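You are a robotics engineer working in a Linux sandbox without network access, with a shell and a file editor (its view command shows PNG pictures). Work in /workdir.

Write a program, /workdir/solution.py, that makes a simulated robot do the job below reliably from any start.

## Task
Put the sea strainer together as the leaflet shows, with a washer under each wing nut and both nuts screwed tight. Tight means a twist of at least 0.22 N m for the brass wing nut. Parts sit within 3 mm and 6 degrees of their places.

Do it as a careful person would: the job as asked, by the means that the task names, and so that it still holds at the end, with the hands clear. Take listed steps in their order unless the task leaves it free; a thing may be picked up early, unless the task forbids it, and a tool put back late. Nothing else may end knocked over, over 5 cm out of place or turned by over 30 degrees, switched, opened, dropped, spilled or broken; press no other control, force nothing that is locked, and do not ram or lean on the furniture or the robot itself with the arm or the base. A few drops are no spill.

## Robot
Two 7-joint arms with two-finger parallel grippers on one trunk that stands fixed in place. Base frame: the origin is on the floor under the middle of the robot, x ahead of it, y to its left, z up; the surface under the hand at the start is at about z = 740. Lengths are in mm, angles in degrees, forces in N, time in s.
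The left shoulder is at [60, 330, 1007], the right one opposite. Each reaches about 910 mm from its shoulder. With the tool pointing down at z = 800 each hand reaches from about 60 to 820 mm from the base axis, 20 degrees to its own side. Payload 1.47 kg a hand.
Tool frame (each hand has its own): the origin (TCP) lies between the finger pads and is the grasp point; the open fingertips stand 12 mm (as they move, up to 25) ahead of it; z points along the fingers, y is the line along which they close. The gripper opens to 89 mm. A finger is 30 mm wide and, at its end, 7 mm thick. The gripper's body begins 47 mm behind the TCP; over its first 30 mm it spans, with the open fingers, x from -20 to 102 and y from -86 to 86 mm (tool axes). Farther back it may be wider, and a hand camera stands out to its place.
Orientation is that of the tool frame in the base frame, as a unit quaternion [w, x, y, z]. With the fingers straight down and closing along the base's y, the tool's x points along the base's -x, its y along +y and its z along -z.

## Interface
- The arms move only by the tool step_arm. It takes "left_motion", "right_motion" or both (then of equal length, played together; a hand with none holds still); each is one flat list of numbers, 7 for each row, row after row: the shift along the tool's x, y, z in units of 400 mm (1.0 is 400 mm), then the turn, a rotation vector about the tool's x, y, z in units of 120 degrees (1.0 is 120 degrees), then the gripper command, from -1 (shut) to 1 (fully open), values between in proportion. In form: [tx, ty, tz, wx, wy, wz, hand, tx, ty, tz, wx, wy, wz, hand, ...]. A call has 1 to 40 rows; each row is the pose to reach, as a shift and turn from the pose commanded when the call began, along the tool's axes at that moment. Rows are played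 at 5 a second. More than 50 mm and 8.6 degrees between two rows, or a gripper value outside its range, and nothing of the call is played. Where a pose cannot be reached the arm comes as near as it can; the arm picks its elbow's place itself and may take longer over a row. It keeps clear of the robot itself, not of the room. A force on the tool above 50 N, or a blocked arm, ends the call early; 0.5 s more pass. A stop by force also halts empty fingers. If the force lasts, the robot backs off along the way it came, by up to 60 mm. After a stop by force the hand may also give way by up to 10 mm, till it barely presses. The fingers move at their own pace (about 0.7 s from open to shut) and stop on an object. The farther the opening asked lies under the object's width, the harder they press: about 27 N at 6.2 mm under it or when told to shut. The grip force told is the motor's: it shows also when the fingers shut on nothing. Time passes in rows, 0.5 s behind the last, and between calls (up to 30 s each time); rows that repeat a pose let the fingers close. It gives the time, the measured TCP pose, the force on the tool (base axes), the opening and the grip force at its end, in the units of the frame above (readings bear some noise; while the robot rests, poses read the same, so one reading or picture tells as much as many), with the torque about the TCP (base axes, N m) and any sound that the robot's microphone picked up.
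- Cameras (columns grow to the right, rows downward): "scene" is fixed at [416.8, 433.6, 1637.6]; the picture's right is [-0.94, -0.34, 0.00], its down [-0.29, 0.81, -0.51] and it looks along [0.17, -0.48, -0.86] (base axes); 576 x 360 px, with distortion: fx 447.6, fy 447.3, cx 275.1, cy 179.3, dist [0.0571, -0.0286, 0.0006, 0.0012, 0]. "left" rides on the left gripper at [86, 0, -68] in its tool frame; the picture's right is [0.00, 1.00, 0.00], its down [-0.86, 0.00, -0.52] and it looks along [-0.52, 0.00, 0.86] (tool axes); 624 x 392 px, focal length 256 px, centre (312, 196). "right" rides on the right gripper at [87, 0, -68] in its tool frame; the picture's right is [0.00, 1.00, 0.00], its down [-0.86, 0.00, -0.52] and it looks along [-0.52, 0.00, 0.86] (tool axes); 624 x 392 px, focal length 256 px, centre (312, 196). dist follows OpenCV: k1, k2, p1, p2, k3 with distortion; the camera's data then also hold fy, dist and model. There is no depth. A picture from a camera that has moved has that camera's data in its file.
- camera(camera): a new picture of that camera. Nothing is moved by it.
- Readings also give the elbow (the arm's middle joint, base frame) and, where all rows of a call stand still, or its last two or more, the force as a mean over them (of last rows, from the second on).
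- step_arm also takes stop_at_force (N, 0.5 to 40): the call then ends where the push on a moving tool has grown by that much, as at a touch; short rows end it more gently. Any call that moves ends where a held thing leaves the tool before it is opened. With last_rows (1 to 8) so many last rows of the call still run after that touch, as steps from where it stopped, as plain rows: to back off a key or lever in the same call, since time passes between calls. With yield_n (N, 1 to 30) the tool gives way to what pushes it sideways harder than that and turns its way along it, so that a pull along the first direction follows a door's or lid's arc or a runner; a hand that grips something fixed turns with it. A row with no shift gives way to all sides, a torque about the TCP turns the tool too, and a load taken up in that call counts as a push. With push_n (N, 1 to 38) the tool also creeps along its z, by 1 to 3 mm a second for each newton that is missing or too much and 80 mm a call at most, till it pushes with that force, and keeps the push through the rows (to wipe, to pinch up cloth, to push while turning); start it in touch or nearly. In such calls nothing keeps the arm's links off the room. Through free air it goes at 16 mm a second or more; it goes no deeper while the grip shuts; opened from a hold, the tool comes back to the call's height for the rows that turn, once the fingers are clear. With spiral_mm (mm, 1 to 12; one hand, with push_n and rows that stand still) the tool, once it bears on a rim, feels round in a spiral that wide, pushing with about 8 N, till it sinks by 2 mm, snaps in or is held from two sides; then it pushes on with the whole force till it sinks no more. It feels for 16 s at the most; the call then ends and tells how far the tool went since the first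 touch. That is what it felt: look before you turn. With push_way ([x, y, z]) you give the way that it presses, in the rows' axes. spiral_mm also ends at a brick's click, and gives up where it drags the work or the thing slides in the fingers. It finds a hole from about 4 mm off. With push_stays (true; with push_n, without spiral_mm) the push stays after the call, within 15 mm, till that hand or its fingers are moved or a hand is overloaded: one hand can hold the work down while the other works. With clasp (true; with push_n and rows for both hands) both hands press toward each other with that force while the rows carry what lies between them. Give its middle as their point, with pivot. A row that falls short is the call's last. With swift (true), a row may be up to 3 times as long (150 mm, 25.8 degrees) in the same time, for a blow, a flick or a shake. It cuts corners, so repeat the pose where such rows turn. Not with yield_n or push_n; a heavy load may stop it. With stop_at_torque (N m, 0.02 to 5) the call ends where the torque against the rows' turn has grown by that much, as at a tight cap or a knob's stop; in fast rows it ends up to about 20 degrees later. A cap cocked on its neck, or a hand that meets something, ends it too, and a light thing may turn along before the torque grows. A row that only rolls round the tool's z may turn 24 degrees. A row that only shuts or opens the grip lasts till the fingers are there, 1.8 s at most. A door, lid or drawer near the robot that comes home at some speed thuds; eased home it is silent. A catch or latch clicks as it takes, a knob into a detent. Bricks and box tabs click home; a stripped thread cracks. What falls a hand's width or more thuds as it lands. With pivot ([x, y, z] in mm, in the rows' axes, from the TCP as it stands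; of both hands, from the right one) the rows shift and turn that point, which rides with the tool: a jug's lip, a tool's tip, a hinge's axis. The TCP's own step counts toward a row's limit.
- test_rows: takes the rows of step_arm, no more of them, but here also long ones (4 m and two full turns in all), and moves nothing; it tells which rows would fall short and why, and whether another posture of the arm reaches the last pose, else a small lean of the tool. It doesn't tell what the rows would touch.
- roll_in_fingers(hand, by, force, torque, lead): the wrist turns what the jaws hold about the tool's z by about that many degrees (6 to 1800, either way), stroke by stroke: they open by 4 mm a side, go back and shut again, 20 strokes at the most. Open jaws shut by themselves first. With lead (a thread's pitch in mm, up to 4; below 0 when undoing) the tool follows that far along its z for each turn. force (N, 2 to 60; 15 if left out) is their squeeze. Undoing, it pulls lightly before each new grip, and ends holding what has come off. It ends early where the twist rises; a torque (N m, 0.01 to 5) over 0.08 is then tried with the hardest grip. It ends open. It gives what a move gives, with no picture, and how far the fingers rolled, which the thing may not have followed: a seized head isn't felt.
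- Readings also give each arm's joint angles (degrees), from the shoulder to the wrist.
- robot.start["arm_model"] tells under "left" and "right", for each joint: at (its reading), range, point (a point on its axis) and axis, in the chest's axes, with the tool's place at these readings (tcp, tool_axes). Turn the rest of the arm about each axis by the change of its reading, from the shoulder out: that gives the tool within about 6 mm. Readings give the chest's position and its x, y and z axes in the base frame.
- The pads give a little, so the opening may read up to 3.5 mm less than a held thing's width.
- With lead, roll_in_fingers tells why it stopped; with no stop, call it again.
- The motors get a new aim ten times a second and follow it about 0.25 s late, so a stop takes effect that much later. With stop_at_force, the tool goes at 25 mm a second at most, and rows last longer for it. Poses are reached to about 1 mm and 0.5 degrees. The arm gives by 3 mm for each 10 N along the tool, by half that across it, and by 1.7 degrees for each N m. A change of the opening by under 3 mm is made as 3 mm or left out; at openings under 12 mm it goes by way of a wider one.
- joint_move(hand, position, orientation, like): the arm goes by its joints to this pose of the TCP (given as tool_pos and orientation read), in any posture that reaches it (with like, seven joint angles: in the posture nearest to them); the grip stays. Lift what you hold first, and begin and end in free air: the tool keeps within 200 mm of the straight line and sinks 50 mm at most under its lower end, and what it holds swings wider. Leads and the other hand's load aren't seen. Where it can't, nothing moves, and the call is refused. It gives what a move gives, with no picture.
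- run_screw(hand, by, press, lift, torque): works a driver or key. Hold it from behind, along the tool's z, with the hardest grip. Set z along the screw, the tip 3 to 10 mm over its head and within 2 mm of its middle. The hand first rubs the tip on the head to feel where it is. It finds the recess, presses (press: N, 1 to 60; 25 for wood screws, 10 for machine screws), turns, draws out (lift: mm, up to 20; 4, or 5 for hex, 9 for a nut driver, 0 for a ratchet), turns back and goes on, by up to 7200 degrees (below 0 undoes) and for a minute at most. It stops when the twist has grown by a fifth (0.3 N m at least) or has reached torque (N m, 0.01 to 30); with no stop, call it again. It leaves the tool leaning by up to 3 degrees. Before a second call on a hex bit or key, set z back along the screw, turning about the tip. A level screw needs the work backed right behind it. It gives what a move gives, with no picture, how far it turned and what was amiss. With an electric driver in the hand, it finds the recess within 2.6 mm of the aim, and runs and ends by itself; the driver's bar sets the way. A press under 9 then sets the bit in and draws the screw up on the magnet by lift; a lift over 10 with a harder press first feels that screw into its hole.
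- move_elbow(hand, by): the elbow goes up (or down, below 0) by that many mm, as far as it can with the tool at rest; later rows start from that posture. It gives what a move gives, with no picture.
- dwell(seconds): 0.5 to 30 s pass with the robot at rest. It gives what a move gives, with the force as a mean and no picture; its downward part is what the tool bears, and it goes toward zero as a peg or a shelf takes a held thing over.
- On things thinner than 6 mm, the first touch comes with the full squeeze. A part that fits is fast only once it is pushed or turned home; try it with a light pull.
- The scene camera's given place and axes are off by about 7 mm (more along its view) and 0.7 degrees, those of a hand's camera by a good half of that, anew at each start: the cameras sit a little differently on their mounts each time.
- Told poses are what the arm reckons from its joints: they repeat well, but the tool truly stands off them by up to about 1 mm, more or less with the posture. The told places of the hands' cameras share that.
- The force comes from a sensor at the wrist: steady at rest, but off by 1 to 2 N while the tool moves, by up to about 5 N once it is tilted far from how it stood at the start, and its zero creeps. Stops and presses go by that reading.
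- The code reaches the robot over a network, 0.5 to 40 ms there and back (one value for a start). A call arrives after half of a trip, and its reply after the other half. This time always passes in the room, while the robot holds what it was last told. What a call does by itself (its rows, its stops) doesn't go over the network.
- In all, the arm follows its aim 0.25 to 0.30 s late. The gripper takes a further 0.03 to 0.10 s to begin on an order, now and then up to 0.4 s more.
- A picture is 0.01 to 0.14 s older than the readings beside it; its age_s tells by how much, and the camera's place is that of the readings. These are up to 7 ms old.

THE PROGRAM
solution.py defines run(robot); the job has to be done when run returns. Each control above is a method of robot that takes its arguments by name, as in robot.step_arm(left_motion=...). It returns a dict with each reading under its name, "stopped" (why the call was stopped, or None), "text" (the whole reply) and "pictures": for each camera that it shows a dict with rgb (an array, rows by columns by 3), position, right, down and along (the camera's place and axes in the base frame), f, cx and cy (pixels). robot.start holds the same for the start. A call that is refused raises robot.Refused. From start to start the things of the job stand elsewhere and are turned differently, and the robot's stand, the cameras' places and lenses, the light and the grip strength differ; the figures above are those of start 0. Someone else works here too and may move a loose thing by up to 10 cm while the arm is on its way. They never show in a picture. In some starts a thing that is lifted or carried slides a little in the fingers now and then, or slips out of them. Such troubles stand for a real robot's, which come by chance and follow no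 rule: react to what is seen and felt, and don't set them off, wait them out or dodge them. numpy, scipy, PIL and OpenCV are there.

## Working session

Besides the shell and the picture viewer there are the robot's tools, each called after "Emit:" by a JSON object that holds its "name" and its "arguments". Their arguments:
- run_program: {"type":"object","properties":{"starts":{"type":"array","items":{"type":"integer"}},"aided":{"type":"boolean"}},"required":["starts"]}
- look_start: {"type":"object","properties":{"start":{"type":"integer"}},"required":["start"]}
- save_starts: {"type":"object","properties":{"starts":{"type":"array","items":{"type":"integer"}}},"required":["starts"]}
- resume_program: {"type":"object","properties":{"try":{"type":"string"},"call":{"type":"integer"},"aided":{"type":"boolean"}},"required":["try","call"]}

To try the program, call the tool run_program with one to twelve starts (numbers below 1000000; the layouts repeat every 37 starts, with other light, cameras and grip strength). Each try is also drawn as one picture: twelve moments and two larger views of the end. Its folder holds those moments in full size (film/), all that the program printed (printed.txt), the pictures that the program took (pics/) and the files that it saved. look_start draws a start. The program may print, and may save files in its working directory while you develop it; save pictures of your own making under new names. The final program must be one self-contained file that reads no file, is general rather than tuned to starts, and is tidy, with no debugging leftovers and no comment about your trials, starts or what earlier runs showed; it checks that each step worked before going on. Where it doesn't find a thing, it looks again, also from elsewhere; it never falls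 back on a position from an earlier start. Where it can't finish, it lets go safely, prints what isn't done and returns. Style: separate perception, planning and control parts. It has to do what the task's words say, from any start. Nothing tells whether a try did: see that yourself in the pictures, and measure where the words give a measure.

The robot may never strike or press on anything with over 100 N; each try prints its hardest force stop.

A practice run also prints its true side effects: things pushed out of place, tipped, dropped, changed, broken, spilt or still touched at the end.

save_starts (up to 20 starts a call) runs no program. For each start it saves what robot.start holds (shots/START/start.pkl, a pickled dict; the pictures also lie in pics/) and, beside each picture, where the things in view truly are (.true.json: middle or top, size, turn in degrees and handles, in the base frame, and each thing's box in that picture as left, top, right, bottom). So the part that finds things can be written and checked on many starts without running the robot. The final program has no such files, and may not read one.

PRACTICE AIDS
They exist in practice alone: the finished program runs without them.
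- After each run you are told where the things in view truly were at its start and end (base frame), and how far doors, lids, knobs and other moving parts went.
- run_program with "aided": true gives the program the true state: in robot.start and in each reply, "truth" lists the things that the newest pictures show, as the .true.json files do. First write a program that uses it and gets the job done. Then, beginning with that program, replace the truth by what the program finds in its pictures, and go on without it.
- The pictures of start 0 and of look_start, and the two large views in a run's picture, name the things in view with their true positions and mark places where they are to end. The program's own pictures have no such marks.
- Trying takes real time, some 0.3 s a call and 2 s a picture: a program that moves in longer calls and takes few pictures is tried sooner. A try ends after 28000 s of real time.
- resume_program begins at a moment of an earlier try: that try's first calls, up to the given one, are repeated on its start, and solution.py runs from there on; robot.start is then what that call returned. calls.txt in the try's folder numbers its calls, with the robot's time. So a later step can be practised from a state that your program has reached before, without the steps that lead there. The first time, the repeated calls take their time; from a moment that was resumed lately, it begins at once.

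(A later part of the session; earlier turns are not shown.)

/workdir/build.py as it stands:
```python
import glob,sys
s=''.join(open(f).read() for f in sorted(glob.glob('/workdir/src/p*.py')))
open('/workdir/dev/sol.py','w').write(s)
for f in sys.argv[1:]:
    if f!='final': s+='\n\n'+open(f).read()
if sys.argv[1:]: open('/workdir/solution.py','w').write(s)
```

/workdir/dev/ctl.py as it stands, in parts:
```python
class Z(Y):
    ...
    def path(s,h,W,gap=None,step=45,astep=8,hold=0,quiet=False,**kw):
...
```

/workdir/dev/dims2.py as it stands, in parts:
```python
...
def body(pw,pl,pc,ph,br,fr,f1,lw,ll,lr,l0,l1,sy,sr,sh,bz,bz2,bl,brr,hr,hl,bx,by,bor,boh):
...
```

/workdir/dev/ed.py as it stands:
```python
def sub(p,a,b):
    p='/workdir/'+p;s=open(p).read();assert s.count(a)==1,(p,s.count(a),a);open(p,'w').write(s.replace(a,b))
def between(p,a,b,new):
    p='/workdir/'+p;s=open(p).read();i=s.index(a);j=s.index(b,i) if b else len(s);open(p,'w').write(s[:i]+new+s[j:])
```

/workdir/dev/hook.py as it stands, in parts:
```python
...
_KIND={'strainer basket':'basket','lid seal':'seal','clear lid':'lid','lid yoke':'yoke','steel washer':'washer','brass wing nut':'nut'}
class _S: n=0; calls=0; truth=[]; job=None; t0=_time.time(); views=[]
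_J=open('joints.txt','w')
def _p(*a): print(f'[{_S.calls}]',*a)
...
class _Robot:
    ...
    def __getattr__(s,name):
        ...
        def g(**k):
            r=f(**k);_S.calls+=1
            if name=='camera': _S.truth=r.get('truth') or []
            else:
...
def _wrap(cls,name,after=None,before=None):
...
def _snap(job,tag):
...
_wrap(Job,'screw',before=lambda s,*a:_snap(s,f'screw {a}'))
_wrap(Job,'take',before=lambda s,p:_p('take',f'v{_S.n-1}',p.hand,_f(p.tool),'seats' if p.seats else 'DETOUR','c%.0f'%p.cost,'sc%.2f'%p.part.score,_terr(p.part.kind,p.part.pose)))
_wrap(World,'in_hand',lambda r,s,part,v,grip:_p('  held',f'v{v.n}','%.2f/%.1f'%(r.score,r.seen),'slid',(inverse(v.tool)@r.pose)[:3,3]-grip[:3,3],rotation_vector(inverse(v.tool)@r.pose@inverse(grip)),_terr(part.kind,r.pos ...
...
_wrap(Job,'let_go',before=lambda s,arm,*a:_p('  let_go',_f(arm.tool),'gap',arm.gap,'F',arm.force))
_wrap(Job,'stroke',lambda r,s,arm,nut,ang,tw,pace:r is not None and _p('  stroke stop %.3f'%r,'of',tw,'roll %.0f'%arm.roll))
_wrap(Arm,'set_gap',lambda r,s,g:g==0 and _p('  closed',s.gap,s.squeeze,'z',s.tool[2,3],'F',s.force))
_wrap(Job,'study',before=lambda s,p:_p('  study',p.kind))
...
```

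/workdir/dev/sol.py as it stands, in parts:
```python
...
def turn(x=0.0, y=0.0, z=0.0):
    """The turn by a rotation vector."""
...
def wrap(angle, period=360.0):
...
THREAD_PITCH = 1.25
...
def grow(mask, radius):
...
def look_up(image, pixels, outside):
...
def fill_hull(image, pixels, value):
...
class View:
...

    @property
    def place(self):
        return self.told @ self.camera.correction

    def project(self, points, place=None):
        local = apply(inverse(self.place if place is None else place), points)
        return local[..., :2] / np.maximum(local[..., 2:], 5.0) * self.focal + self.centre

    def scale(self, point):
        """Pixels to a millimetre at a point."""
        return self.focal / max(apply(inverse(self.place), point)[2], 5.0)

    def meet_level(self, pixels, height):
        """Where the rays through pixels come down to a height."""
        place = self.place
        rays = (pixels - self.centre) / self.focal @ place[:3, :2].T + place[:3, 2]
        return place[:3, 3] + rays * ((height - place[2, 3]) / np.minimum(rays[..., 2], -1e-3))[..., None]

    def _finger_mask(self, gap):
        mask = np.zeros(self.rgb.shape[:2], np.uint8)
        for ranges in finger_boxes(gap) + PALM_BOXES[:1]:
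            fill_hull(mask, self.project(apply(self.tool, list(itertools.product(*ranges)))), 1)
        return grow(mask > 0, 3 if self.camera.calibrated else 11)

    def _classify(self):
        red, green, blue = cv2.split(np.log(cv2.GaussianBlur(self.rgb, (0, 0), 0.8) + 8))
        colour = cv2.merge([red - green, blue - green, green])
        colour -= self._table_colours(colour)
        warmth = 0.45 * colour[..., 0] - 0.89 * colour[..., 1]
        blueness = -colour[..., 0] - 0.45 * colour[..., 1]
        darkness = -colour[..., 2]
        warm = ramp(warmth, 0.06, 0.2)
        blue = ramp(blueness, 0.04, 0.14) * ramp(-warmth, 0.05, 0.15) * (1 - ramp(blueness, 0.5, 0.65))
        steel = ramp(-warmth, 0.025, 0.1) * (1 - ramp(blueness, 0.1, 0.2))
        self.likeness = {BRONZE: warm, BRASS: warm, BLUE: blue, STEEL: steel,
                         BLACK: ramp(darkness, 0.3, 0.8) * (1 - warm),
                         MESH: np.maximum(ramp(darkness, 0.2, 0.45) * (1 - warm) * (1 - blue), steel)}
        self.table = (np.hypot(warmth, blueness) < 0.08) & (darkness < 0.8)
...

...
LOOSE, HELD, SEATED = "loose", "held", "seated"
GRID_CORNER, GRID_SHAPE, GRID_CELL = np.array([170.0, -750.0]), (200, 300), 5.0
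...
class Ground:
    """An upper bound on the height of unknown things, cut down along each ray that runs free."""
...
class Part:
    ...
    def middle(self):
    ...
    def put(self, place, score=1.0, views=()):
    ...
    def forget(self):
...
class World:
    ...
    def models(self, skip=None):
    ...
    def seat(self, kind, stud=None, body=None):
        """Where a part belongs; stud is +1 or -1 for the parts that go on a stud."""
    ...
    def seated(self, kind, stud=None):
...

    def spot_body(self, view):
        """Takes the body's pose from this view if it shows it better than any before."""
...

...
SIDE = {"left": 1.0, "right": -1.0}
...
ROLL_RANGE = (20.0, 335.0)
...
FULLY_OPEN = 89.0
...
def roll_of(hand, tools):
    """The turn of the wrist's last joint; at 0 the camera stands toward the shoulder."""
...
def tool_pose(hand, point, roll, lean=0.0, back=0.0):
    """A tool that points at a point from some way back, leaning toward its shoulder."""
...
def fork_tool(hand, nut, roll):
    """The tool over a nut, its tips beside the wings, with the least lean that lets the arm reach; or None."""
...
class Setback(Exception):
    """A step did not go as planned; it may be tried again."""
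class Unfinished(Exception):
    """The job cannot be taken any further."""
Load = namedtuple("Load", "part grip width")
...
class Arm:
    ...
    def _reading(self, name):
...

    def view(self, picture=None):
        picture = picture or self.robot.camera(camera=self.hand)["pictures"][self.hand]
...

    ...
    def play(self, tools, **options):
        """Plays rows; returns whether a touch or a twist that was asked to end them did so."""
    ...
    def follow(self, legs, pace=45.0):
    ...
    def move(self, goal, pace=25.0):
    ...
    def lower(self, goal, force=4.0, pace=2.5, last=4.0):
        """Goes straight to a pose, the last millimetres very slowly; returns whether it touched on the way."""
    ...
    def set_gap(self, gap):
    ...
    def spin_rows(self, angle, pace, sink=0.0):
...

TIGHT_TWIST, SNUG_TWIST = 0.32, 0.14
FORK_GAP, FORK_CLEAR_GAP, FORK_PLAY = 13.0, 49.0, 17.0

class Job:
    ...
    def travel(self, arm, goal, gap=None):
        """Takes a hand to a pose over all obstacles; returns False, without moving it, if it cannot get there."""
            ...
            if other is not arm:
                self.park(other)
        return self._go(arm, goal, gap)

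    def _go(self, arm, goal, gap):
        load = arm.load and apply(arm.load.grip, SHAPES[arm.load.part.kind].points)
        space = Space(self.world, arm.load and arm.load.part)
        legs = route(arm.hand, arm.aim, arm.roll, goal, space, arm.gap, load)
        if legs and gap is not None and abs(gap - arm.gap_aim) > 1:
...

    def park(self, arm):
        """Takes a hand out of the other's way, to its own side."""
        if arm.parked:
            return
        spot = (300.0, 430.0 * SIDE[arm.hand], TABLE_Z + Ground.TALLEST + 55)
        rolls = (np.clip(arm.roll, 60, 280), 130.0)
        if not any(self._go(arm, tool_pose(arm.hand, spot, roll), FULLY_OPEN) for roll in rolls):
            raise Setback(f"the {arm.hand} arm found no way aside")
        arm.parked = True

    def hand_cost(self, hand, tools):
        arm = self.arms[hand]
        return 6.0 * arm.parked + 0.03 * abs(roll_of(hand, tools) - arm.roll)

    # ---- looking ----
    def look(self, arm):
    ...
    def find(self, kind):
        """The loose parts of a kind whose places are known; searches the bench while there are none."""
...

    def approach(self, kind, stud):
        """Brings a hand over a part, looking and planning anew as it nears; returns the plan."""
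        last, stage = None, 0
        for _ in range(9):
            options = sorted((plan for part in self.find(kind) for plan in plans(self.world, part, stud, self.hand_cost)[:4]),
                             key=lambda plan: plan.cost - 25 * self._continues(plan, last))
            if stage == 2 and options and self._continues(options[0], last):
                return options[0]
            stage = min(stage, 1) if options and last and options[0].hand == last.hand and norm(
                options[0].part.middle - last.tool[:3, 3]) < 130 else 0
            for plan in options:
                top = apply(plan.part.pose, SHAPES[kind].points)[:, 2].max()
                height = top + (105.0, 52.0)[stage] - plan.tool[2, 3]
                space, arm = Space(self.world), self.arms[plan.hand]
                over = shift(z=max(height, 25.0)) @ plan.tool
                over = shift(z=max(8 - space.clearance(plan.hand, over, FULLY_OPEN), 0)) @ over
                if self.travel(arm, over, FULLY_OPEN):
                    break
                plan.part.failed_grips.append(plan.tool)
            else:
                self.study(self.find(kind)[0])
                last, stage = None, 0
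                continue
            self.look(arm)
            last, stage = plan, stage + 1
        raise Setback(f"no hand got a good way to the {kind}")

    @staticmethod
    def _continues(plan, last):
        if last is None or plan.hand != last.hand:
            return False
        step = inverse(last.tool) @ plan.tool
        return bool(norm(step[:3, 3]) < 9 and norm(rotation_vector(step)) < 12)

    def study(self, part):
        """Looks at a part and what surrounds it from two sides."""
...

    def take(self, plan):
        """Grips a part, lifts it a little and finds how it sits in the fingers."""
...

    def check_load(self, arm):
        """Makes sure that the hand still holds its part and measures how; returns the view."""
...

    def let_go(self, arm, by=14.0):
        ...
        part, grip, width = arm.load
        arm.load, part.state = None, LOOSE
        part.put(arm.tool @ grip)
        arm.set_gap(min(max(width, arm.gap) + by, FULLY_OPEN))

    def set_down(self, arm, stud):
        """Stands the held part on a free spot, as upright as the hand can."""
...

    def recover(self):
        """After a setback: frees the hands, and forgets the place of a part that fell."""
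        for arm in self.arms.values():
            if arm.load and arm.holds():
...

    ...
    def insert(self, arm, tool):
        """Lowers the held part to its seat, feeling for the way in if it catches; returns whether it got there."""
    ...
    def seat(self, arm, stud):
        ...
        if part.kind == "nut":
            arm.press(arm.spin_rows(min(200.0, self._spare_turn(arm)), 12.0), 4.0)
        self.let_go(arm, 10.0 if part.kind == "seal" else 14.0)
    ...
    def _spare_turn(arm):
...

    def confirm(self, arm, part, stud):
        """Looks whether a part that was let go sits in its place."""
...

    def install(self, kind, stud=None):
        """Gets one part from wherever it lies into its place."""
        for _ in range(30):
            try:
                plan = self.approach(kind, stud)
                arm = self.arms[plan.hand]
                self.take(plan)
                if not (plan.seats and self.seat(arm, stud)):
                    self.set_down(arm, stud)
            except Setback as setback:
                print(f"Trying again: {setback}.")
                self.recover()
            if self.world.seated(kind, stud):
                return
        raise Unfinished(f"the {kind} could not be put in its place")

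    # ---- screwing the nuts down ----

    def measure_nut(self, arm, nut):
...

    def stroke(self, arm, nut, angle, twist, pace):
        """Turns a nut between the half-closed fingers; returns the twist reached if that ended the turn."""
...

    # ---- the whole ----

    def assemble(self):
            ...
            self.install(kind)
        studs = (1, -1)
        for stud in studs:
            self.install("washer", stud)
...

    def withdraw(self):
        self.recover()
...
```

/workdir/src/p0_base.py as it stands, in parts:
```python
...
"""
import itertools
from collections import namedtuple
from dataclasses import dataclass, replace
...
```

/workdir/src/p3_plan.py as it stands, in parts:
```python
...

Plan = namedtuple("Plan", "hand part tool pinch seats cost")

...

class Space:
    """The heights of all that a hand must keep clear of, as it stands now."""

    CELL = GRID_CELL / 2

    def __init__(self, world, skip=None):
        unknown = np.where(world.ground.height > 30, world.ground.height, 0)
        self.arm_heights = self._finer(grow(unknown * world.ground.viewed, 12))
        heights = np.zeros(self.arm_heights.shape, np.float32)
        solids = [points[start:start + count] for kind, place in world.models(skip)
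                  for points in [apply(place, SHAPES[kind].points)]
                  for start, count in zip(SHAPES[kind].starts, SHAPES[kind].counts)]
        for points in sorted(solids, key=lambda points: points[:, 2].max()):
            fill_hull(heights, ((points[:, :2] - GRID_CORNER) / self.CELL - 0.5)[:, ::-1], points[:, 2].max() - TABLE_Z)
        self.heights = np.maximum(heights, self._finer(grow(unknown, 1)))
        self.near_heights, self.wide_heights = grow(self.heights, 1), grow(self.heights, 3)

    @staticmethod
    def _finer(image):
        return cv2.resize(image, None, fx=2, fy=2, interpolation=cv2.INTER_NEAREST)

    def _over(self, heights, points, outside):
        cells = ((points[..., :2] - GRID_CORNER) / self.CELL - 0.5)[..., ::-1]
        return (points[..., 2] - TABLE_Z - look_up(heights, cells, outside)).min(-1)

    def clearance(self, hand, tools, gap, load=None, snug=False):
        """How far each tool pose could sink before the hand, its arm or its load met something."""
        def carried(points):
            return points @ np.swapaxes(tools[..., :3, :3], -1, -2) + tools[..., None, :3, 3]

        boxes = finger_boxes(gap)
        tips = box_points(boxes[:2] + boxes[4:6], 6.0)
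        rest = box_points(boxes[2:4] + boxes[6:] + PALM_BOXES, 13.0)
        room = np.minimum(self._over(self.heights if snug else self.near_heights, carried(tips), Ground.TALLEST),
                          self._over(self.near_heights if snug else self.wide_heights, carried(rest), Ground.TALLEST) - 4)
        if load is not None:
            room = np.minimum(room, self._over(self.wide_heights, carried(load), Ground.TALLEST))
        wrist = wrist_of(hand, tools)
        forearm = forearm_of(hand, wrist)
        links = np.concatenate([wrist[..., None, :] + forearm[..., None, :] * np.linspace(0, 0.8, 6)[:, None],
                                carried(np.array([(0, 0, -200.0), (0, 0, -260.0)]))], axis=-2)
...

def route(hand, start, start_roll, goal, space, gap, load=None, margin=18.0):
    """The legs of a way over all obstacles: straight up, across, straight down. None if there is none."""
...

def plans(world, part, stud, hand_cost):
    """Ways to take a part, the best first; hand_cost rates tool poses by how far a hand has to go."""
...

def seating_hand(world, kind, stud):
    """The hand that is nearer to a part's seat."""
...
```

View /workdir/v/m.png

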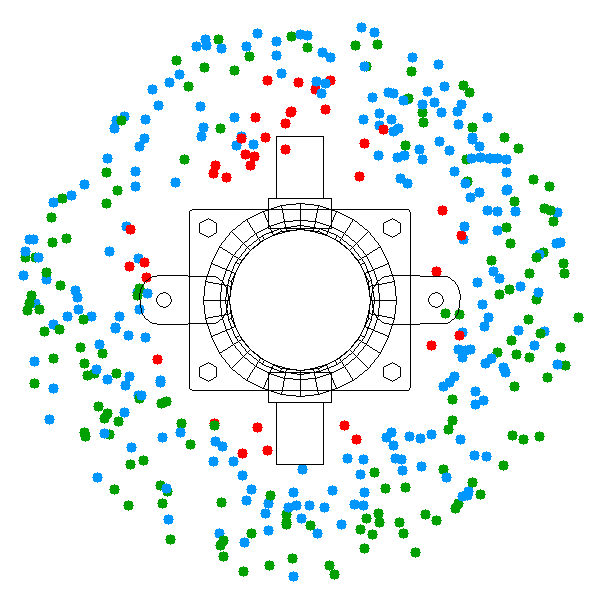

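```bash
cd /workdir; python - <<'E'
import sys;sys.path.insert(0,'dev')
from ed import *
between('src/p3_plan.py',"class Space:","def route(",'''class Space:
    """The heights of all that a hand must keep clear of, as it stands now, and the room under overhangs."""

    CELL = GRID_CELL / 2

    def __init__(self, world, skip=None):
        unknown = np.where(world.ground.height > 30, world.ground.height, 0)
        self.arm_heights = self._finer(grow(unknown * world.ground.viewed, 12))
        unknown = self._finer(grow(unknown, 1))
        solids = [points[start:start + count] - TABLE_Z * UP for kind, place in world.models(skip)
                  for points in [apply(place, SHAPES[kind].points)]
                  for start, count in zip(SHAPES[kind].starts, SHAPES[kind].counts)]
        self.heights = np.maximum(self._raster(solids, np.max), unknown)
        self.near_heights, self.wide_heights = grow(self.heights, 1), grow(self.heights, 3)
        standing = [points for points in solids if points[:, 2].min() < 14]
        self.floors = grow(np.maximum(self._raster(standing, np.max), unknown), 1)
        depths = [(0, 0, Ground.TALLEST) + points * (1, 1, -1) for points in solids if points[:, 2].min() >= 14]
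        depths = grow(self._raster(depths, np.max), 3)
        self.ceilings = np.where(depths > 0, Ground.TALLEST - depths - 4, -np.inf)

    @staticmethod
    def _finer(image):
        return cv2.resize(image, None, fx=2, fy=2, interpolation=cv2.INTER_NEAREST)

    def _cells(self, points):
        return ((points[..., :2] - GRID_CORNER) / self.CELL - 0.5)[..., ::-1]

    def _raster(self, solids):
        heights = np.zeros(2 * np.array(GRID_SHAPE), np.float32)
        for points in sorted(solids, key=lambda points: points[:, 2].max()):
            fill_hull(heights, self._cells(points), points[:, 2].max())
        return heights

    def clearance(self, hand, tools, gap, load=None, snug=False, beneath=False):
        """How far each tool pose could sink before the hand, its arm or its load met something."""
        def carried(points):
            return points @ np.swapaxes(tools[..., :3, :3], -1, -2) + tools[..., None, :3, 3]

        def over(heights, points, outside=Ground.TALLEST):
            cells, levels = self._cells(points), points[..., 2] - TABLE_Z
            heights = look_up(heights, cells, outside)
            if beneath:
                heights = np.where(levels < look_up(self.ceilings, cells, 0.0), look_up(self.floors, cells, 0.0), heights)
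            return (levels - heights).min(-1)

        tips, rest = hand_points(round(gap))
        room = np.minimum(over(self.heights if snug else self.near_heights, carried(tips)),
                          over(self.near_heights if snug else self.wide_heights, carried(rest)) - 4)
        if load is not None:
            room = np.minimum(room, over(self.wide_heights, carried(load)))
        wrist = wrist_of(hand, tools)
        forearm = forearm_of(hand, wrist)
        links = np.concatenate([wrist[..., None, :] + forearm[..., None, :] * np.linspace(0, 0.8, 6)[:, None],
                                carried(np.array([(0, 0, -200.0), (0, 0, -260.0)]))], axis=-2)
        return np.minimum(room, over(self.arm_heights, links, 0.0) - 58)


'''.replace(', np.max)',')'))
sub('src/p3_plan.py','''class Space:''','''@functools.lru_cache(None)
def hand_points(gap):
    """Points on the fingertips, and on the rest of the hand."""
    boxes = finger_boxes(gap)
    return box_points(boxes[:2] + boxes[4:6], 6.0), box_points(boxes[2:4] + boxes[6:] + PALM_BOXES, 13.0)


class Space:''')
sub('src/p0_base.py',"import itertools\n","import functools\nimport itertools\n")
sub('src/p3_plan.py','"hand part tool pinch seats cost"','"hand part tool entry pinch seats cost"')
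between('src/p3_plan.py',"def plans(","def seating_hand",'''def entry_to(space, hand, part, tool, opening, snug):
    """From where a hand that comes straight down gets to a grip: the grip itself, or beside an overhang; or None."""
    sideways = part.kind in ("nut", "washer") and part.middle[2] < TABLE_Z + 25 and lean_of(tool) > 20
    if space.clearance(hand, tool, opening, snug=snug, beneath=sideways) < -2.5:
        return None
    if not sideways:
        return tool
    way = unit(-tool[:3, 2] * (1, 1, 0)) + 0.3 * UP
    load = apply(inverse(tool) @ part.pose, SHAPES[part.kind].points[::3])
    for back in range(0, 90, 8):
        entry = shift(*way * back) @ tool
        if back and space.clearance(hand, entry, opening, snug=snug, beneath=True) < -2.5:
            break
        if space.clearance(hand, entry, opening, load, snug) > -5:
            return entry
    return None


def grip_costs(world, part, options):
    """How poor grips are, whichever hand takes them."""
    tools = np.array([tool for tool, _ in options])
    standing = tilt(part.pose) < 35
    askew = np.degrees(np.arccos(np.clip(-tools[:, :3, 2] @ (part.pose[:3, 2] if standing else UP), -1, 1)))
    costs = (0.5 if standing else 0.15) * askew + 0.1 * lean_of(tools) + [pinch.cost for _, pinch in options]
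    if part.kind == "seal":
        heights = np.array([apply(part.pose, pinch.point)[2] for _, pinch in options])
        costs += 12 * (heights.max() - heights)
    if part.kind == "washer":
        by_pads = 60 * abs(tools[:, :3, 1] @ world.body[:3, 0]) + 25 * len(part.failed_grips)
        costs = np.where([pinch.press > 0 for _, pinch in options], 70 + 2 * abs(lean_of(tools) - 54), costs + by_pads)
    for failed in part.failed_grips:
        costs += 30 * (norm(tools[:, :3, 3] - failed[:3, 3]) < 12) * (abs(tools[:, :3, 1] @ failed[:3, 1]) > 0.93)
    return costs


def plans(world, part, stud, hand_cost):
    """Ways to take a part, the best first; hand_cost rates tool poses by how far a hand has to go."""
    kind, space = part.kind, Space(world, part)
    options = list(grips(kind, part.pose))
    if not options:
        return []
    tools, base = np.array([tool for tool, _ in options]), grip_costs(world, part, options)
    ranked = []
    for hand in HANDS:
        costs = base + np.maximum(strain(hand, tools), strain(hand, shift(z=45) @ tools)) + hand_cost(hand, tools)
        ranked += [(costs[i], hand, i) for i in np.flatnonzero(np.isfinite(costs))]
    found = []
    for cost, hand, i in sorted(ranked):
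        if len(found) >= 4 and cost > sorted(plan.cost for plan in found)[1]:
            break
        tool, pinch = options[i]
        entry = entry_to(space, hand, part, tool, pinch.opening, False)
        if entry is None:
            pinch, cost = replace(pinch, opening=min(pinch.opening, pinch.width + 9)), cost + 25
            entry = entry_to(space, hand, part, tool, pinch.opening, True)
        if entry is None:
            continue
        grip, seat_cost = inverse(tool) @ part.pose, np.inf
        if pinch.may_seat:
            seat_cost = best_seat_tool(world, space, kind, stud, grip, pinch.width + 10, hand)[1]
        seats = bool(np.isfinite(seat_cost))
        detour = 90 + 20 * (tilt(part.pose) < 35 and not pinch.may_seat) + 0.8 * shortfall(grip) + 60 * (shortfall(grip) > 33)
        cost += 0.5 * norm(entry[:3, 3] - tool[:3, 3]) + (min(seat_cost, 89) if seats else detour)
        found.append(Plan(hand, part, tool, entry, pinch, seats, cost))
    return sorted(found, key=lambda plan: plan.cost)


''')
E
python build.py; cd dev; time python t2.py nut 400; cp ../v/m.png ../v/m1.png; python t2.py washer 300; python -c "
import cv2,numpy as np
cv2.imwrite('/workdir/v/m.png',np.hstack([cv2.imread('/workdir/v/m1.png'),cv2.imread('/workdir/v/m.png')]))"
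```

```text
0.9425 0.10706040263175964 0.20153450965881348
0.88 0.05635682980219523 0.11059045791625977
real	0m43.188s
user	0m42.920s
sys	0m0.677s
```

View /workdir/v/m.png

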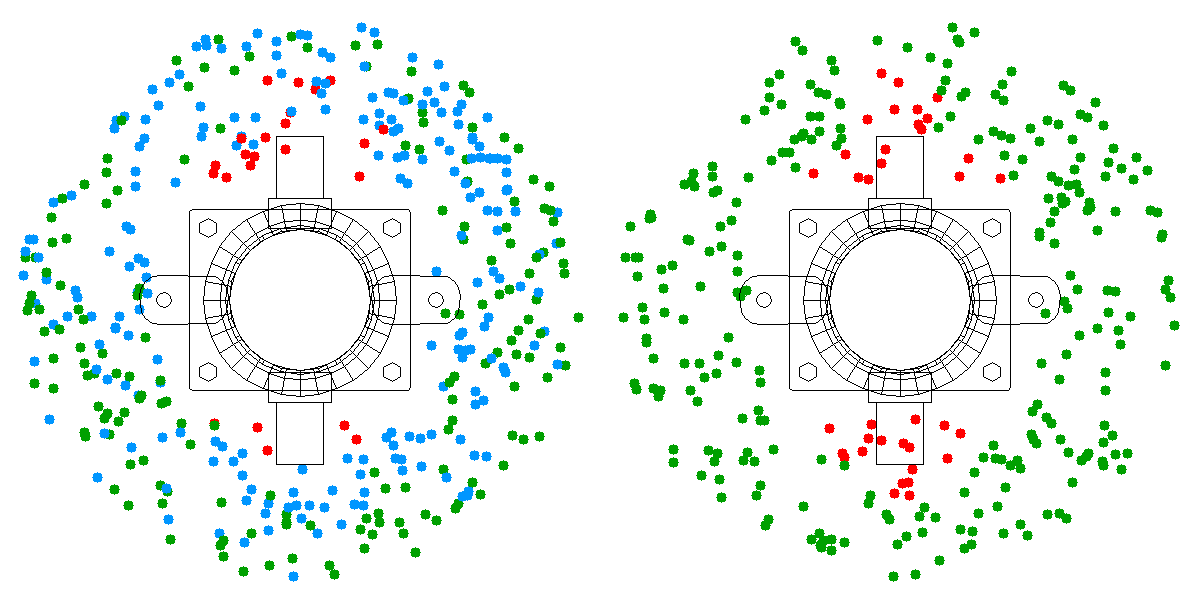

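```bash
cd /workdir; python - <<'E'
import sys;sys.path.insert(0,'dev')
from ed import *
P='src/p4_ctl.py'
between(P,'''    @property
    def roll(self):''',"    def view(self",'''    @property
    def joints(self):
        return self._reading("joint angles")

    @property
    def roll(self):
        """The commanded roll, on the same winding as the wrist's last joint."""
        wound = self.joints[6] + 180.0
        return wound + wrap(roll_of(self.hand, self.aim) - wound)

    @property
    def twisted(self):
        """Whether the arm has drifted far from the posture that plans count on: elbow up, wrist bent down."""
        return bool((abs(self.joints[[0, 2, 4]]) > (130, 80, 110)).any() or self.joints[5] < -15)

    def raise_elbow(self):
        for _ in range(3):
            before = self.joints
            if before[1] < 15 or not 35 < abs(before[2]) < 120:
                break
            self.readings = self.robot.move_elbow(hand=self.hand, by=150)
            self.aim = self.tool
            if abs(self.joints[2] - before[2]) < 3:
                break

    def untwist(self, tool):
        """Goes by the joints to a pose high beside the trunk, in the plain posture."""
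        x, y, z, w = map(float, Rotation.from_matrix(tool[:3, :3]).as_quat())
        plain = [-22.0, -45.0, 0.0, 135.0, 0.0, 90.0, float(roll_of(self.hand, tool)) - 180.0]
        try:
            self.readings = self.robot.joint_move(hand=self.hand, position=tool[:3, 3].tolist(),
                                                  orientation=[w, x, y, z], like=plain)
        except self.robot.Refused:
            return
        self.aim = self.tool

''')
P='src/p5_job.py'
sub(P,"TIGHT_TWIST, SNUG_TWIST = 0.32, 0.14","TIGHT_TWIST, SNUG_TWIST = 0.36, 0.14")
sub(P,'''                self.park(other)
        return self._go(arm, goal, gap)''','''                self.park(other)
        if arm.twisted:
            self.park(arm)
        arrived = self._go(arm, goal, gap)
        if arrived:
            arm.raise_elbow()
        return arrived''')
between(P,"    def park(self, arm):","    def hand_cost",'''    def park(self, arm):
        """Takes a hand out of the other's way, to its own side, and puts its arm's posture right."""
        if arm.parked:
            return
        spot = (300.0, 430.0 * SIDE[arm.hand], TABLE_Z + Ground.TALLEST + 55)
        roll = np.clip(arm.roll, 60, 290)
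        tools = [tool_pose(arm.hand, spot, turned, lean) for lean in (0, 30, 60) for turned in (roll, 130.0)]
        if not any(self._go(arm, tool, None if arm.load else FULLY_OPEN) for tool in tools):
            raise Setback(f"the {arm.hand} arm found no way aside")
        if arm.twisted or abs(arm.joints[2]) > 25 or lean_of(arm.aim) > 10:
            arm.untwist(tools[0])
        arm.parked = True

''')
between(P,"    def approach(self","    @staticmethod\n    def _continues",'''    def approach(self, kind, stud):
        """Brings a hand over a part, looking and planning anew as it nears; returns the plan."""
        last, stage, studied = None, 0, 0
        for _ in range(10):
            options = sorted((plan for part in self.find(kind) for plan in plans(self.world, part, stud, self.hand_cost)[:4]),
                             key=lambda plan: plan.cost - 25 * self._continues(plan, last))
            if stage == 2 and options and self._continues(options[0], last):
                return options[0]
            near = options and last and options[0].hand == last.hand and norm(options[0].part.middle - last.tool[:3, 3]) < 130
            stage = min(stage, 1) if near else 0
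            last = next((plan for plan in options if self.hover(plan, (105.0, 52.0)[stage])), None)
            if last:
                self.look(self.arms[last.hand])
                stage += 1
            elif studied < 2:
                self.study(self.find(kind)[-studied])
                studied += 1
            else:
                self.world.distrust(self.find(kind)[0])
                break
        raise Setback(f"no hand got a good way to the {kind}")

    def hover(self, plan, height):
        """Holds the open hand that high over a part, turned as for its grip; returns whether it got there."""
        top = apply(plan.part.pose, SHAPES[plan.part.kind].points)[:, 2].max()
        over = shift(z=max(top + height - plan.entry[2, 3], 25.0)) @ plan.entry
        over = shift(z=max(8 - Space(self.world).clearance(plan.hand, over, FULLY_OPEN), 0)) @ over
        if self.travel(self.arms[plan.hand], over, FULLY_OPEN):
            return True
        plan.part.failed_grips.append(plan.tool)
        return False

''')
between(P,"    def take(self, plan):","    def check_load",'''    def reach_in(self, plan):
        """Brings the fingers down on both sides of a part."""
        arm, part, pinch = self.arms[plan.hand], plan.part, plan.pinch
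        top = apply(part.pose, SHAPES[part.kind].points)[:, 2].max()
        tips = apply(plan.tool, hand_points(round(pinch.opening))[0])[:, 2].min()
        arm.gap_aim = pinch.opening
        arm.follow([[shift(z=arm.aim[2, 3] - plan.entry[2, 3]) @ plan.entry],
                    [shift(z=max(top + 5 - tips, 6)) @ plan.entry]], 12.0)
        if norm(plan.entry[:3, 3] - plan.tool[:3, 3]) > 1 and any(
                arm.lower(shift(z=2.5) @ tool, pace=4.0) for tool in (plan.entry, plan.tool)):
            arm.move(shift(z=6) @ plan.entry, 8.0)
            raise Setback(f"a finger met something beside the {part.kind}")
        to_touch = tips < TABLE_Z + 1.5 or pinch.press > 0
        touched = arm.lower(shift(z=-2.5 * to_touch) @ plan.tool, last=6.0 if to_touch else 2.0)
        if arm.tool[2, 3] - plan.tool[2, 3] > pinch.slack:
            raise Setback(f"a finger met something over the {part.kind}")
        if touched and pinch.press:
            arm.play([shift(z=-pinch.press) @ arm.tool] * 2)

    def take(self, plan):
        """Grips a part, lifts it a little and finds how it sits in the fingers."""
        arm, part, pinch = self.arms[plan.hand], plan.part, plan.pinch
        part.failed_grips.append(plan.tool)
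        self.reach_in(plan)
        arm.set_gap(0.0)
        width, off = arm.gap, inverse(arm.tool) @ plan.tool
        if abs(width - pinch.width) < 4.5 or part.kind == "nut" and 12 < width < 43:
            part.state = HELD
            arm.load = Load(part, shift(off[0, 3], 0, off[2, 3]) @ inverse(plan.tool) @ part.pose, width)
        else:
            arm.set_gap(pinch.opening)
        if norm(plan.entry[:3, 3] - plan.tool[:3, 3]) > 1:
            arm.follow([[shift(z=3) @ plan.tool], [shift(z=3) @ plan.entry]], 6.0)
        if not arm.load:
            part.views = []
            raise Setback(f"the fingers did not close on the {part.kind}")
        load = apply(arm.load.grip, SHAPES[part.kind].points)
        room = Space(self.world, part).clearance(arm.hand, arm.aim, width, load)
        arm.move(shift(z=16 + max(-room, 0)) @ arm.aim, 8.0)
        self.check_load(arm)

''')
between(P,"    def install(self","    # ---- screwing",'''    def install(self, kind, stud=None):
        """Gets one part from wherever it lies into its place."""
        for _ in range(20):
            try:
                plan = self.approach(kind, stud)
                arm = self.arms[plan.hand]
                self.take(plan)
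                if not (plan.seats and self.seat(arm, stud)):
                    self.set_down(arm, stud)
            except Setback as setback:
                self.recover(setback)
            if self.world.seated(kind, stud):
                return
        raise Unfinished(f"the {kind} could not be put in its place")

''')
sub(P,'''    def recover(self):
        """After a setback: frees the hands, and forgets the place of a part that fell."""
''','''    def recover(self, setback):
        print(f"Trying again: {setback}.")
        self.free_hands()

    def free_hands(self):
        """Puts down what a hand still holds, and forgets the place of a part that fell."""
''')
sub(P,'''        self.recover()
        for arm in self.arms.values():
            self.park(arm)''','''        self.free_hands()
        for arm in self.arms.values():
            self.park(arm)''')
sub(P,'''        arm.load, part.state = None, LOOSE
''','''        arm.load, part.state, part.failed_grips = None, LOOSE, []
''')
between(P,"    def stroke(self","    # ---- the whole",'''    def stroke(self, arm, nut, turning):
        """Half closes the fingers on a nut's wings, turns it by the given move, and opens them again."""
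        arm.set_gap(FORK_GAP)
        start, roll = arm.aim, arm.roll
        result = turning()
        turned = max(abs(arm.roll - roll) - FORK_PLAY, 0.0)
        sunk = shift(z=-turned / 360 * THREAD_PITCH)
        nut.put(sunk @ nut.pose @ turn(z=-turned))
        arm.move(sunk @ start @ turn(z=turned))
        arm.set_gap(FORK_CLEAR_GAP)
        return result

    def screw(self, stud, down_to, most=30):
        """Screws a nut down by half turns till it is that near its seat or snug; returns whether it is snug."""
        nut = self.world.seated("nut", stud)
        arm = self.straddle(nut)
        heights = [self.measure_nut(arm, nut)]
        while heights[-1] > down_to and len(heights) <= most:
            if len(heights) > 5 and heights[-6] - heights[-1] < 1.2:
                raise Setback("a wing nut does not go down its stud")
            if arm.spare_turn < 110:
                arm.play(arm.spin_rows(-180, 22.0))
            angle, pace = min(arm.spare_turn - 10, 180.0 + FORK_PLAY), 20.0 if heights[-1] > 0.3 else 6.0
            resisted = self.stroke(arm, nut, lambda: arm.play(
                arm.spin_rows(angle, pace, angle / 360 * THREAD_PITCH), stop_at_torque=SNUG_TWIST))
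            heights.append(self.measure_nut(arm, nut))
            if resisted and heights[-1] < 2.0:
                return True
            arm.move(shift(z=fork_tool(arm.hand, nut.pose, 170.0)[2, 3] - arm.aim[2, 3]) @ arm.aim)
        return False

    def tighten(self, stud):
        """Turns a snug nut on till it stands a twist well over the one that counts as tight."""
        nut = self.world.seated("nut", stud)
        arm = self.straddle(nut)
        self.tight.discard(stud)
        if not self.stroke(arm, nut, lambda: arm.wind_up(SNUG_TWIST, TIGHT_TWIST)):
            raise Setback("a wing nut is not tight yet")
        if abs(self.measure_nut(arm, nut)) > 3.5:
            raise Setback("a wing nut binds before it is down")
        self.tight.add(stud)

    def persist(self, step, *arguments):
        for _ in range(5):
            try:
                return step(*arguments)
            except Setback as setback:
                self.recover(setback)
        raise Unfinished("a wing nut could not be screwed down")

    def fasten(self):
        """Runs both nuts down, so that the yoke stays level, and then tightens them in turn."""
        for stud in STUDS:
            self.install("nut", stud)
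            self.persist(self.screw, stud, 0.3)
        for _ in range(12):
            higher = max(STUDS, key=lambda stud: self.world.seated("nut", stud).pose[2, 3])
            if self.persist(self.screw, higher, -5.0, 1):
                break
        for stud in (-higher, higher) * 2:
            self.persist(self.tighten, stud)

''')
between(P,"        studs = (1, -1)\n","    def withdraw",'''        for stud in STUDS:
            self.install("washer", stud)
        self.fasten()

''')
between(P,"    @staticmethod\n    def _spare_turn","    def confirm","")
sub(P,"self._spare_turn(arm)","arm.spare_turn")
sub(P,"FORK_GAP, FORK_CLEAR_GAP","STUDS = (1, -1)\nFORK_GAP, FORK_CLEAR_GAP")
P='src/p4_ctl.py'
sub(P,'''    @property
    def twisted(self):''','''    @property
    def spare_turn(self):
        """How far the wrist can still turn clockwise."""
        return ROLL_RANGE[1] - self.roll if self.hand == "right" else self.roll - ROLL_RANGE[0]

    @property
    def twisted(self):''')
open('/workdir/'+P,'a').write('''
    def wind_up(self, snug, tight):
        """Turns clockwise, at last in small steps, till the half-closed fingers hold a twist at rest."""
        rest = self.twist
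        self.play(self.spin_rows(self.spare_turn - 45, 4.0), stop_at_torque=snug)
        while self.spare_turn > 5:
            self.play(self.spin_rows(4.0, 2.0))
            if self.twist - rest > tight and abs(self.gap - self.gap_aim) < 3:
                return True
        return False
''')
sub('src/p2_world.py','''    def spot_body(self''','''    def distrust(self, part):
        """Gives up what was taken for a part, so that the search for it goes on elsewhere."""
        self.ruled_out.append((part.kind, part.middle, np.inf))
        part.forget()

    def spot_body(self''')
H='dev/hook.py'
between(H,"_wrap(Job,'stroke'","_wrap(Arm,'set_gap'","""_wrap(Job,'stroke',lambda r,s,arm,nut,t:r and _p('  stroke stop','roll %.0f'%arm.roll))
_wrap(Arm,'wind_up',lambda r,s,a,b:_p('  wind_up',r,s.twist,s.gap,s.squeeze,'roll %.0f'%s.roll),lambda s,a,b:_p('  wind from',s.twist,'roll %.0f'%s.roll))
_wrap(Arm,'untwist',lambda r,s,t:_p('  untwist',s.hand,_S.j,'->',s.joints),lambda s,t:setattr(_S,'j',s.joints))
_wrap(Job,'tighten',before=lambda s,*a:_snap(s,f'tighten {a}'))
""")
sub(H,"            r=f(**k);_S.calls+=1\n","            if _S.calls>_S.limit: raise RuntimeError('dev limit')\n            r=f(**k);_S.calls+=1\n")
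sub(H,"class _S: n=0;","class _S: limit=1000; n=0;")
sub(H,"'seats' if p.seats else 'DETOUR',","'seats' if p.seats else 'DETOUR','w%.0f e%.0f'%(p.pinch.width,norm(p.entry[:3,3]-p.tool[:3,3])),")
E
python build.py dev/hook.py; python -m pyflakes dev/sol.py 2>/dev/null
```

```text
(no output)
```

Emit:
{"name": "run_program", "arguments": {"starts": [32,1,2], "aided": true}}

```text
start 32: the program ran to its end; ended at 855 s after 663 calls; force stops 0; side effects: none; picture: runs/028_start32/film.png
truly, at the start (base frame, mm): strainer basket middle [366.0, 84.0, 783.0], turned 15.0 degrees; lid seal middle [571.0, 344.0, 747.0], turned -107.0 degrees; clear lid middle [647.0, 149.0, 758.0], turned -46.0 degrees; lid yoke middle [690.0, -190.0, 750.0], turned -67.0 degrees; steel washer middle [583.0, -143.0, 749.0], turned -94.0 degrees; steel washer middle [585.0, -198.0, 749.0], turned -90.0 degrees; brass wing nut middle [492.0, -135.0, 749.0], turned -48.0 degrees; brass wing nut middle [470.0, -268.0, 749.0], turned 170.0 degrees
truly, at the end (base frame, mm): lid seal middle [571.0, 10.0, 822.0], turned -137.0 degrees; clear lid middle [571.0, 10.0, 835.0], turned -60.0 degrees; lid yoke middle [571.0, 10.0, 835.0], turned -90.0 degrees; steel washer middle [570.0, -58.0, 840.0], turned -3.0 degrees; steel washer middle [570.0, 78.0, 840.0], turned -1.0 degrees; brass wing nut middle [570.0, -58.0, 852.0], turned -22.0 degrees; brass wing nut middle [570.0, 78.0, 852.0], turned -143.0 degrees
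   0.1 -0.6] [570.5  78.6 851.3] tl0 | err[ 0.5  0.6 -0.7] tl0 dyaw0.2
[515]   untwist left [-87.6 -60.6  34.9 133.5  30.8 100.5   5.4] -> [-22.5 -43.2  -0.2 136.1   0.1  87.   45.6]
[519]   wind from 0.01 roll 225
[543]     STOP stopped in row 2 (left hand): the held thing left the tool; the commanded pose is now the measured one
[552]   wind_up True 0.5 14.7 15.5 roll 56
[553]     STOP stopped in row 3 (left hand): the held thing left the tool; the commanded pose is now the measured one
[555]   stroke stop roll 72
[556]   on_seat v104 0.93/0.8 [-0.1  0.1 -1.4] [570.7  78.  850.6] tl0 | err[ 0.7 -0.  -1.4] tl0 dyaw-0.7
[556] == tighten (-1,) clock 731.6 real 513 cpu 35
[561]   on_seat v105 0.90/0.8 [-0.2 -0.1 -1.1] [569.9 -59.2 850.8] tl1 | err[-0.1 -1.2 -1.2] tl0 dyaw-0.3
[565]   wind from 0.01 roll 195
[575]   wind_up True 0.5 14.7 16.1 roll 248
[576]     STOP stopped in row 3 (right hand): the held thing left the tool; the commanded pose is now the measured one
[578]   stroke stop roll 231
[579]   on_seat v106 0.84/0.8 [-0.3  0.1 -1. ] [569.9 -58.5 850.8] tl1 | err[-0.1 -0.5 -1.2] tl0 dyaw-0.6
[579] == tighten (1,) clock 757.7 real 533 cpu 35
[585]   on_seat v107 0.88/0.8 [-0.4 -0.1 -1.4] [570.1  78.1 850.4] tl1 | err[ 0.1  0.1 -1.6] tl0 dyaw-0.1
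[588]   untwist left [-84.1 -59.1  33.6 134.7  29.4  98.5  35.8] -> [-23.  -43.    0.1 135.8   0.1  87.3  73.6]
[592]   wind from 0.01 roll 254
[617]     STOP stopped in row 2 (left hand): the held thing left the tool; the commanded pose is now the measured one
[623]     STOP stopped in row 2 (left hand): the held thing left the tool; the commanded pose is now the measured one
[648]     STOP stopped in row 2 (left hand): the held thing left the tool; the commanded pose is now the measured one
[649]   wind_up False 0.12 9.9 7.4 roll 24
[650]     STOP stopped in row 3 (left hand): the held thing left the tool; the commanded pose is now the measured one
Trying again: a wing nut is not tight yet.
[652] == tighten (1,) clock 844.4 real 637 cpu 36
Trying again: the left arm fell short of its pose.
[655] == tighten (1,) clock 850.2 real 639 cpu 36
Trying again: the left arm fell short of its pose.
[657] == tighten (1,) clock 850.9 real 639 cpu 36
Trying again: the left arm fell short of its pose.
[659] == tighten (1,) clock 851.7 real 640 cpu 36
Trying again: the left arm fell short of its pose.
Stopped: a wing nut could not be screwed down.
Not done: a wing nut is not tight.
[663] == end clock 855.4 real 641 cpu 36

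start 1: the program ran to its end; ended at 243 s after 169 calls; force stops 2, the hardest at 55 N; side effects: none; picture: runs/028_start1/film.png
truly, at the start (base frame, mm): strainer basket middle [584.0, -43.0, 783.0], turned -178.0 degrees; lid seal middle [667.0, -300.0, 750.0], turned 88.0 degrees; clear lid middle [724.0, -174.0, 758.0], turned 176.0 degrees; lid yoke middle [624.0, 211.0, 752.0], turned 98.0 degrees; steel washer middle [717.0, 143.0, 749.0], turned 93.0 degrees; steel washer middle [715.0, 198.0, 749.0], turned 90.0 degrees; brass wing nut middle [525.0, 95.0, 749.0], turned -99.0 degrees; brass wing nut middle [561.0, 35.0, 749.0], turned 163.0 degrees; strainer leaflet middle [392.0, -10.0, 873.0], turned 89.0 degrees
truly, at the end (base frame, mm): strainer basket middle [729.0, -9.0, 797.0], turned -90.0 degrees; lid seal middle [731.0, -11.0, 822.0], turned -111.0 degrees; clear lid middle [724.0, -174.0, 758.0], turned 176.0 degrees; lid yoke middle [624.0, 211.0, 752.0], turned 98.0 degrees; steel washer middle [717.0, 143.0, 749.0], turned 93.0 degrees; steel washer middle [715.0, 198.0, 749.0], turned 90.0 degrees; brass wing nut middle [525.0, 95.0, 749.0], turned -99.0 degrees; brass wing nut middle [561.0, 35.0, 749.0], turned 163.0 degrees; screw box middle [340.0, 490.0, 765.0], turned 95.0 degrees; protection tape middle [340.0, -540.0, 764.0], turned 90.0 degrees
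 0.8 -0.1] [733.1 -11.4 910.8] tl0 | err[ 1.1  2.6 -0.2] tl2 dyaw-0.8
[68]   insert True [729.1 -11.5 848.5] hd90 ln36 off [-0.4  1.2  1.5] F [-0.4 -0.3  0.7] gap 8.1
[68]   let_go [728.7 -10.3 850. ] hd91 ln36 gap 8.1 F [-0.4 -0.3  0.7]
[72]   on_seat v17 0.83/0.2 [0.8 0.5 0. ] [730.8  -7.8 796.9] tl0 | err[ 1.8  1.2 -0.1] tl0 dyaw0.9
[72] == install ('seal',) clock 107.4 real 82 cpu 17
[79] take v19 right [ 706.9 -310.7  775.3] hd75 ln17 seats w10 e0 c12 sc0.84 [ 668.3 -300.   748.8] tl1 | err[ 1.3  0.  -1.2] tl0
[82]   closed 7.1 26.8 z 776.0 F [ 0.4 -0.1  0.5]
[84]   held v20 0.95/0.7 slid [-1.3 -0.1 -0.4] [-0.6 -0.4 -2.5] [ 669.  -298.5  764.7] tl0 | err[ 2.   0.5 -2.3] tl0
[88]   held v21 0.94/0.7 slid [0.6 0.5 0.4] [ 0.1  0.2 -0.8] [730.3  -9.2 867. ] tl0 | err[-0.7  0.8 -2. ] tl0
[91]   insert True [696.5  14.  853.2] hd-123 ln16 off [ 0.2 -0.4 -0.9] F [0.3 0.2 2.3] gap 7.1
[91]   let_go [696.7  13.6 852.3] hd-123 ln16 gap 7.1 F [0.3 0.2 2.3]
[95]   on_seat v22 0.93/0.6 [ 0.4 -0.7 -0.6] [729.3  -8.6 820.9] tl1 | err[-0.7  0.4 -1.1] tl0
[98]   on_seat v23 0.71/0.9 [ 1.8  0.3 -0.5] [729.4  -8.3 820.9] tl4 | err[-0.6  0.7 -1.1] tl0
Trying again: the seal does not sit in its place.
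[113]   untwist right [ 18.3 -49.3 -25.5 134.8 -18.8  91.4 -13. ] -> [-20.7 -43.1  -1.3 136.   -0.7  87.  -35. ]
Trying again: no hand got a good way to the seal.
[159] take v37 right [691.2   5.8 845.3] hd-111 ln16 seats w10 e0 c20 sc0.85 [729.1  -8.9 819.8] tl1 | err[-0.9  0.1 -2.2] tl0
[162]   closed 13.3 26.2 z 846.5 F [2.9 0.5 0.3]
Trying again: the right arm fell short of its pose.
[165]     STOP stopped in row 3 (right hand): the force on the tool passed its limit at 55 N (the readings are from after the stop); the commanded pose is now the measured one
[165]   lost seal v37 [733.5 -13.1 835.3]
[166]     STOP stopped in row 1 (right hand): the force on the tool passed its limit at 50 N (the readings are from after the stop); the commanded pose is now the measured one
Stopped: the right arm was stopped: stopped in row 1 (right hand): the force on the tool passed its limit at 50 N (the readings are from after the stop); the commanded pose is now the measured one.
Not done: the yoke is not in its place; the lid is not in its place; the seal is not in its place; the nut is not in its place; the nut is not in its place; the washer is not in its place; the washer is not in its place; a wing nut is not tight; a wing nut is not tight.
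[169] == end clock 243.2 real 177 cpu 33

start 2: the program ran to its end; ended at 162 s after 143 calls; force stops 1, the hardest at 56 N; side effects: none; picture: runs/028_start2/film.png
truly, at the start (base frame, mm): strainer basket middle [607.0, 138.0, 783.0], turned -16.0 degrees; lid seal middle [561.0, 277.0, 747.0], turned -85.0 degrees; clear lid middle [377.0, -78.0, 758.0], turned -158.0 degrees; lid yoke middle [663.0, -212.0, 749.0], turned -91.0 degrees; steel washer middle [585.0, -192.0, 749.0], turned -90.0 degrees; steel washer middle [585.0, -248.0, 749.0], turned -90.0 degrees; brass wing nut middle [434.0, 42.0, 749.0], turned 84.0 degrees; brass wing nut middle [397.0, -246.0, 749.0], turned -59.0 degrees
truly, at the end (base frame, mm): strainer basket middle [571.0, -40.0, 797.0], turned -91.0 degrees; lid seal middle [572.0, -40.0, 822.0], turned -112.0 degrees; clear lid middle [377.0, -78.0, 758.0], turned -158.0 degrees; lid yoke middle [663.0, -212.0, 749.0], turned -91.0 degrees; steel washer middle [585.0, -192.0, 749.0], turned -90.0 degrees; steel washer middle [585.0, -248.0, 749.0], turned -90.0 degrees; brass wing nut middle [434.0, 42.0, 749.0], turned 84.0 degrees; brass wing nut middle [397.0, -246.0, 749.0], turned -59.0 degrees
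hing over the seal.
[75] take v19 left [596.4 285.8 774. ] hd-75 ln6 seats w10 e0 c2 sc0.81 [560.1 275.4 746.9] tl6 | err[-0.9 -1.6 -0.1] tl6
[78]   closed 10.9 27.8 z 773.9 F [-1.2  0.7  0.7]
[80]   held v20 0.90/0.7 slid [-2.3 -0.7  1.2] [1.  0.5 1.1] [560.3 272.7 760.9] tl6 | err[-0.7 -2.3 -1.1] tl5
[83]   held v21 0.89/0.8 slid [ 0.1 -0.2  0.1] [ 0.1 -0.  -0.4] [568.7 -39.9 868.4] tl0 | err[-2.3 -1.9 -1.6] tl0
[86]   insert True [608.7 -49.1 850.2] hd-104 ln2 off [ 0.1 -0.3 -1. ] F [-1.   0.2  2.6] gap 10.4
[86]   let_go [608.8 -49.4 849.2] hd-104 ln2 gap 10.4 F [-1.   0.2  2.6]
[90]   on_seat v22 0.85/0.8 [ 1.4  0.2 -0.2] [570.4 -41.6 821.3] tl2 | err[-0.6 -1.6 -0.7] tl0
[94]   on_seat v23 0.72/0.9 [ 0.2 -0.8  2.4] [571.1 -41.2 823.8] tl4 | err[ 0.1 -1.2  1.8] tl0
Trying again: the seal does not sit in its place.
[100] take v25 left [532.1 -39.5 845.7] hd90 ln2 seats w10 e0 c2 sc0.72 [571.9 -40.2 821.7] tl2 | err[ 0.9 -0.2 -0.3] tl0
[103]   closed 12.4 28.0 z 845.3 F [ 2.7 -0.4 -0.7]
Trying again: the left arm fell short of its pose.
[106]     STOP stopped in row 2 (left hand): the force on the tool passed its limit at 56 N (the readings are from after the stop); the commanded pose is now the measured one
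[106]   lost seal v25 [574.4 -44.4 840.3]
Trying again: the left arm fell short of its pose.
Trying again: the left arm fell short of its pose.
Trying again: the left arm fell short of its pose.
Trying again: the left arm fell short of its pose.
Trying again: the left arm fell short of its pose.
Trying again: the left arm fell short of its pose.
Trying again: the left arm fell short of its pose.
Trying again: the left arm fell short of its pose.
Trying again: the left arm fell short of its pose.
Trying again: the left arm fell short of its pose.
Trying again: the left arm fell short of its pose.
Trying again: the left arm fell short of its pose.
Trying again: the left arm fell short of its pose.
Trying again: the left arm fell short of its pose.
Trying again: the left arm fell short of its pose.
Trying again: the left arm fell short of its pose.
Trying again: the left arm fell short of its pose.
Stopped: the seal could not be put in its place.
Not done: the yoke is not in its place; the lid is not in its place; the seal is not in its place; the nut is not in its place; the nut is not in its place; the washer is not in its place; the washer is not in its place; a wing nut is not tight; a wing nut is not tight.
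[143] == end clock 161.6 real 125 cpu 25
```

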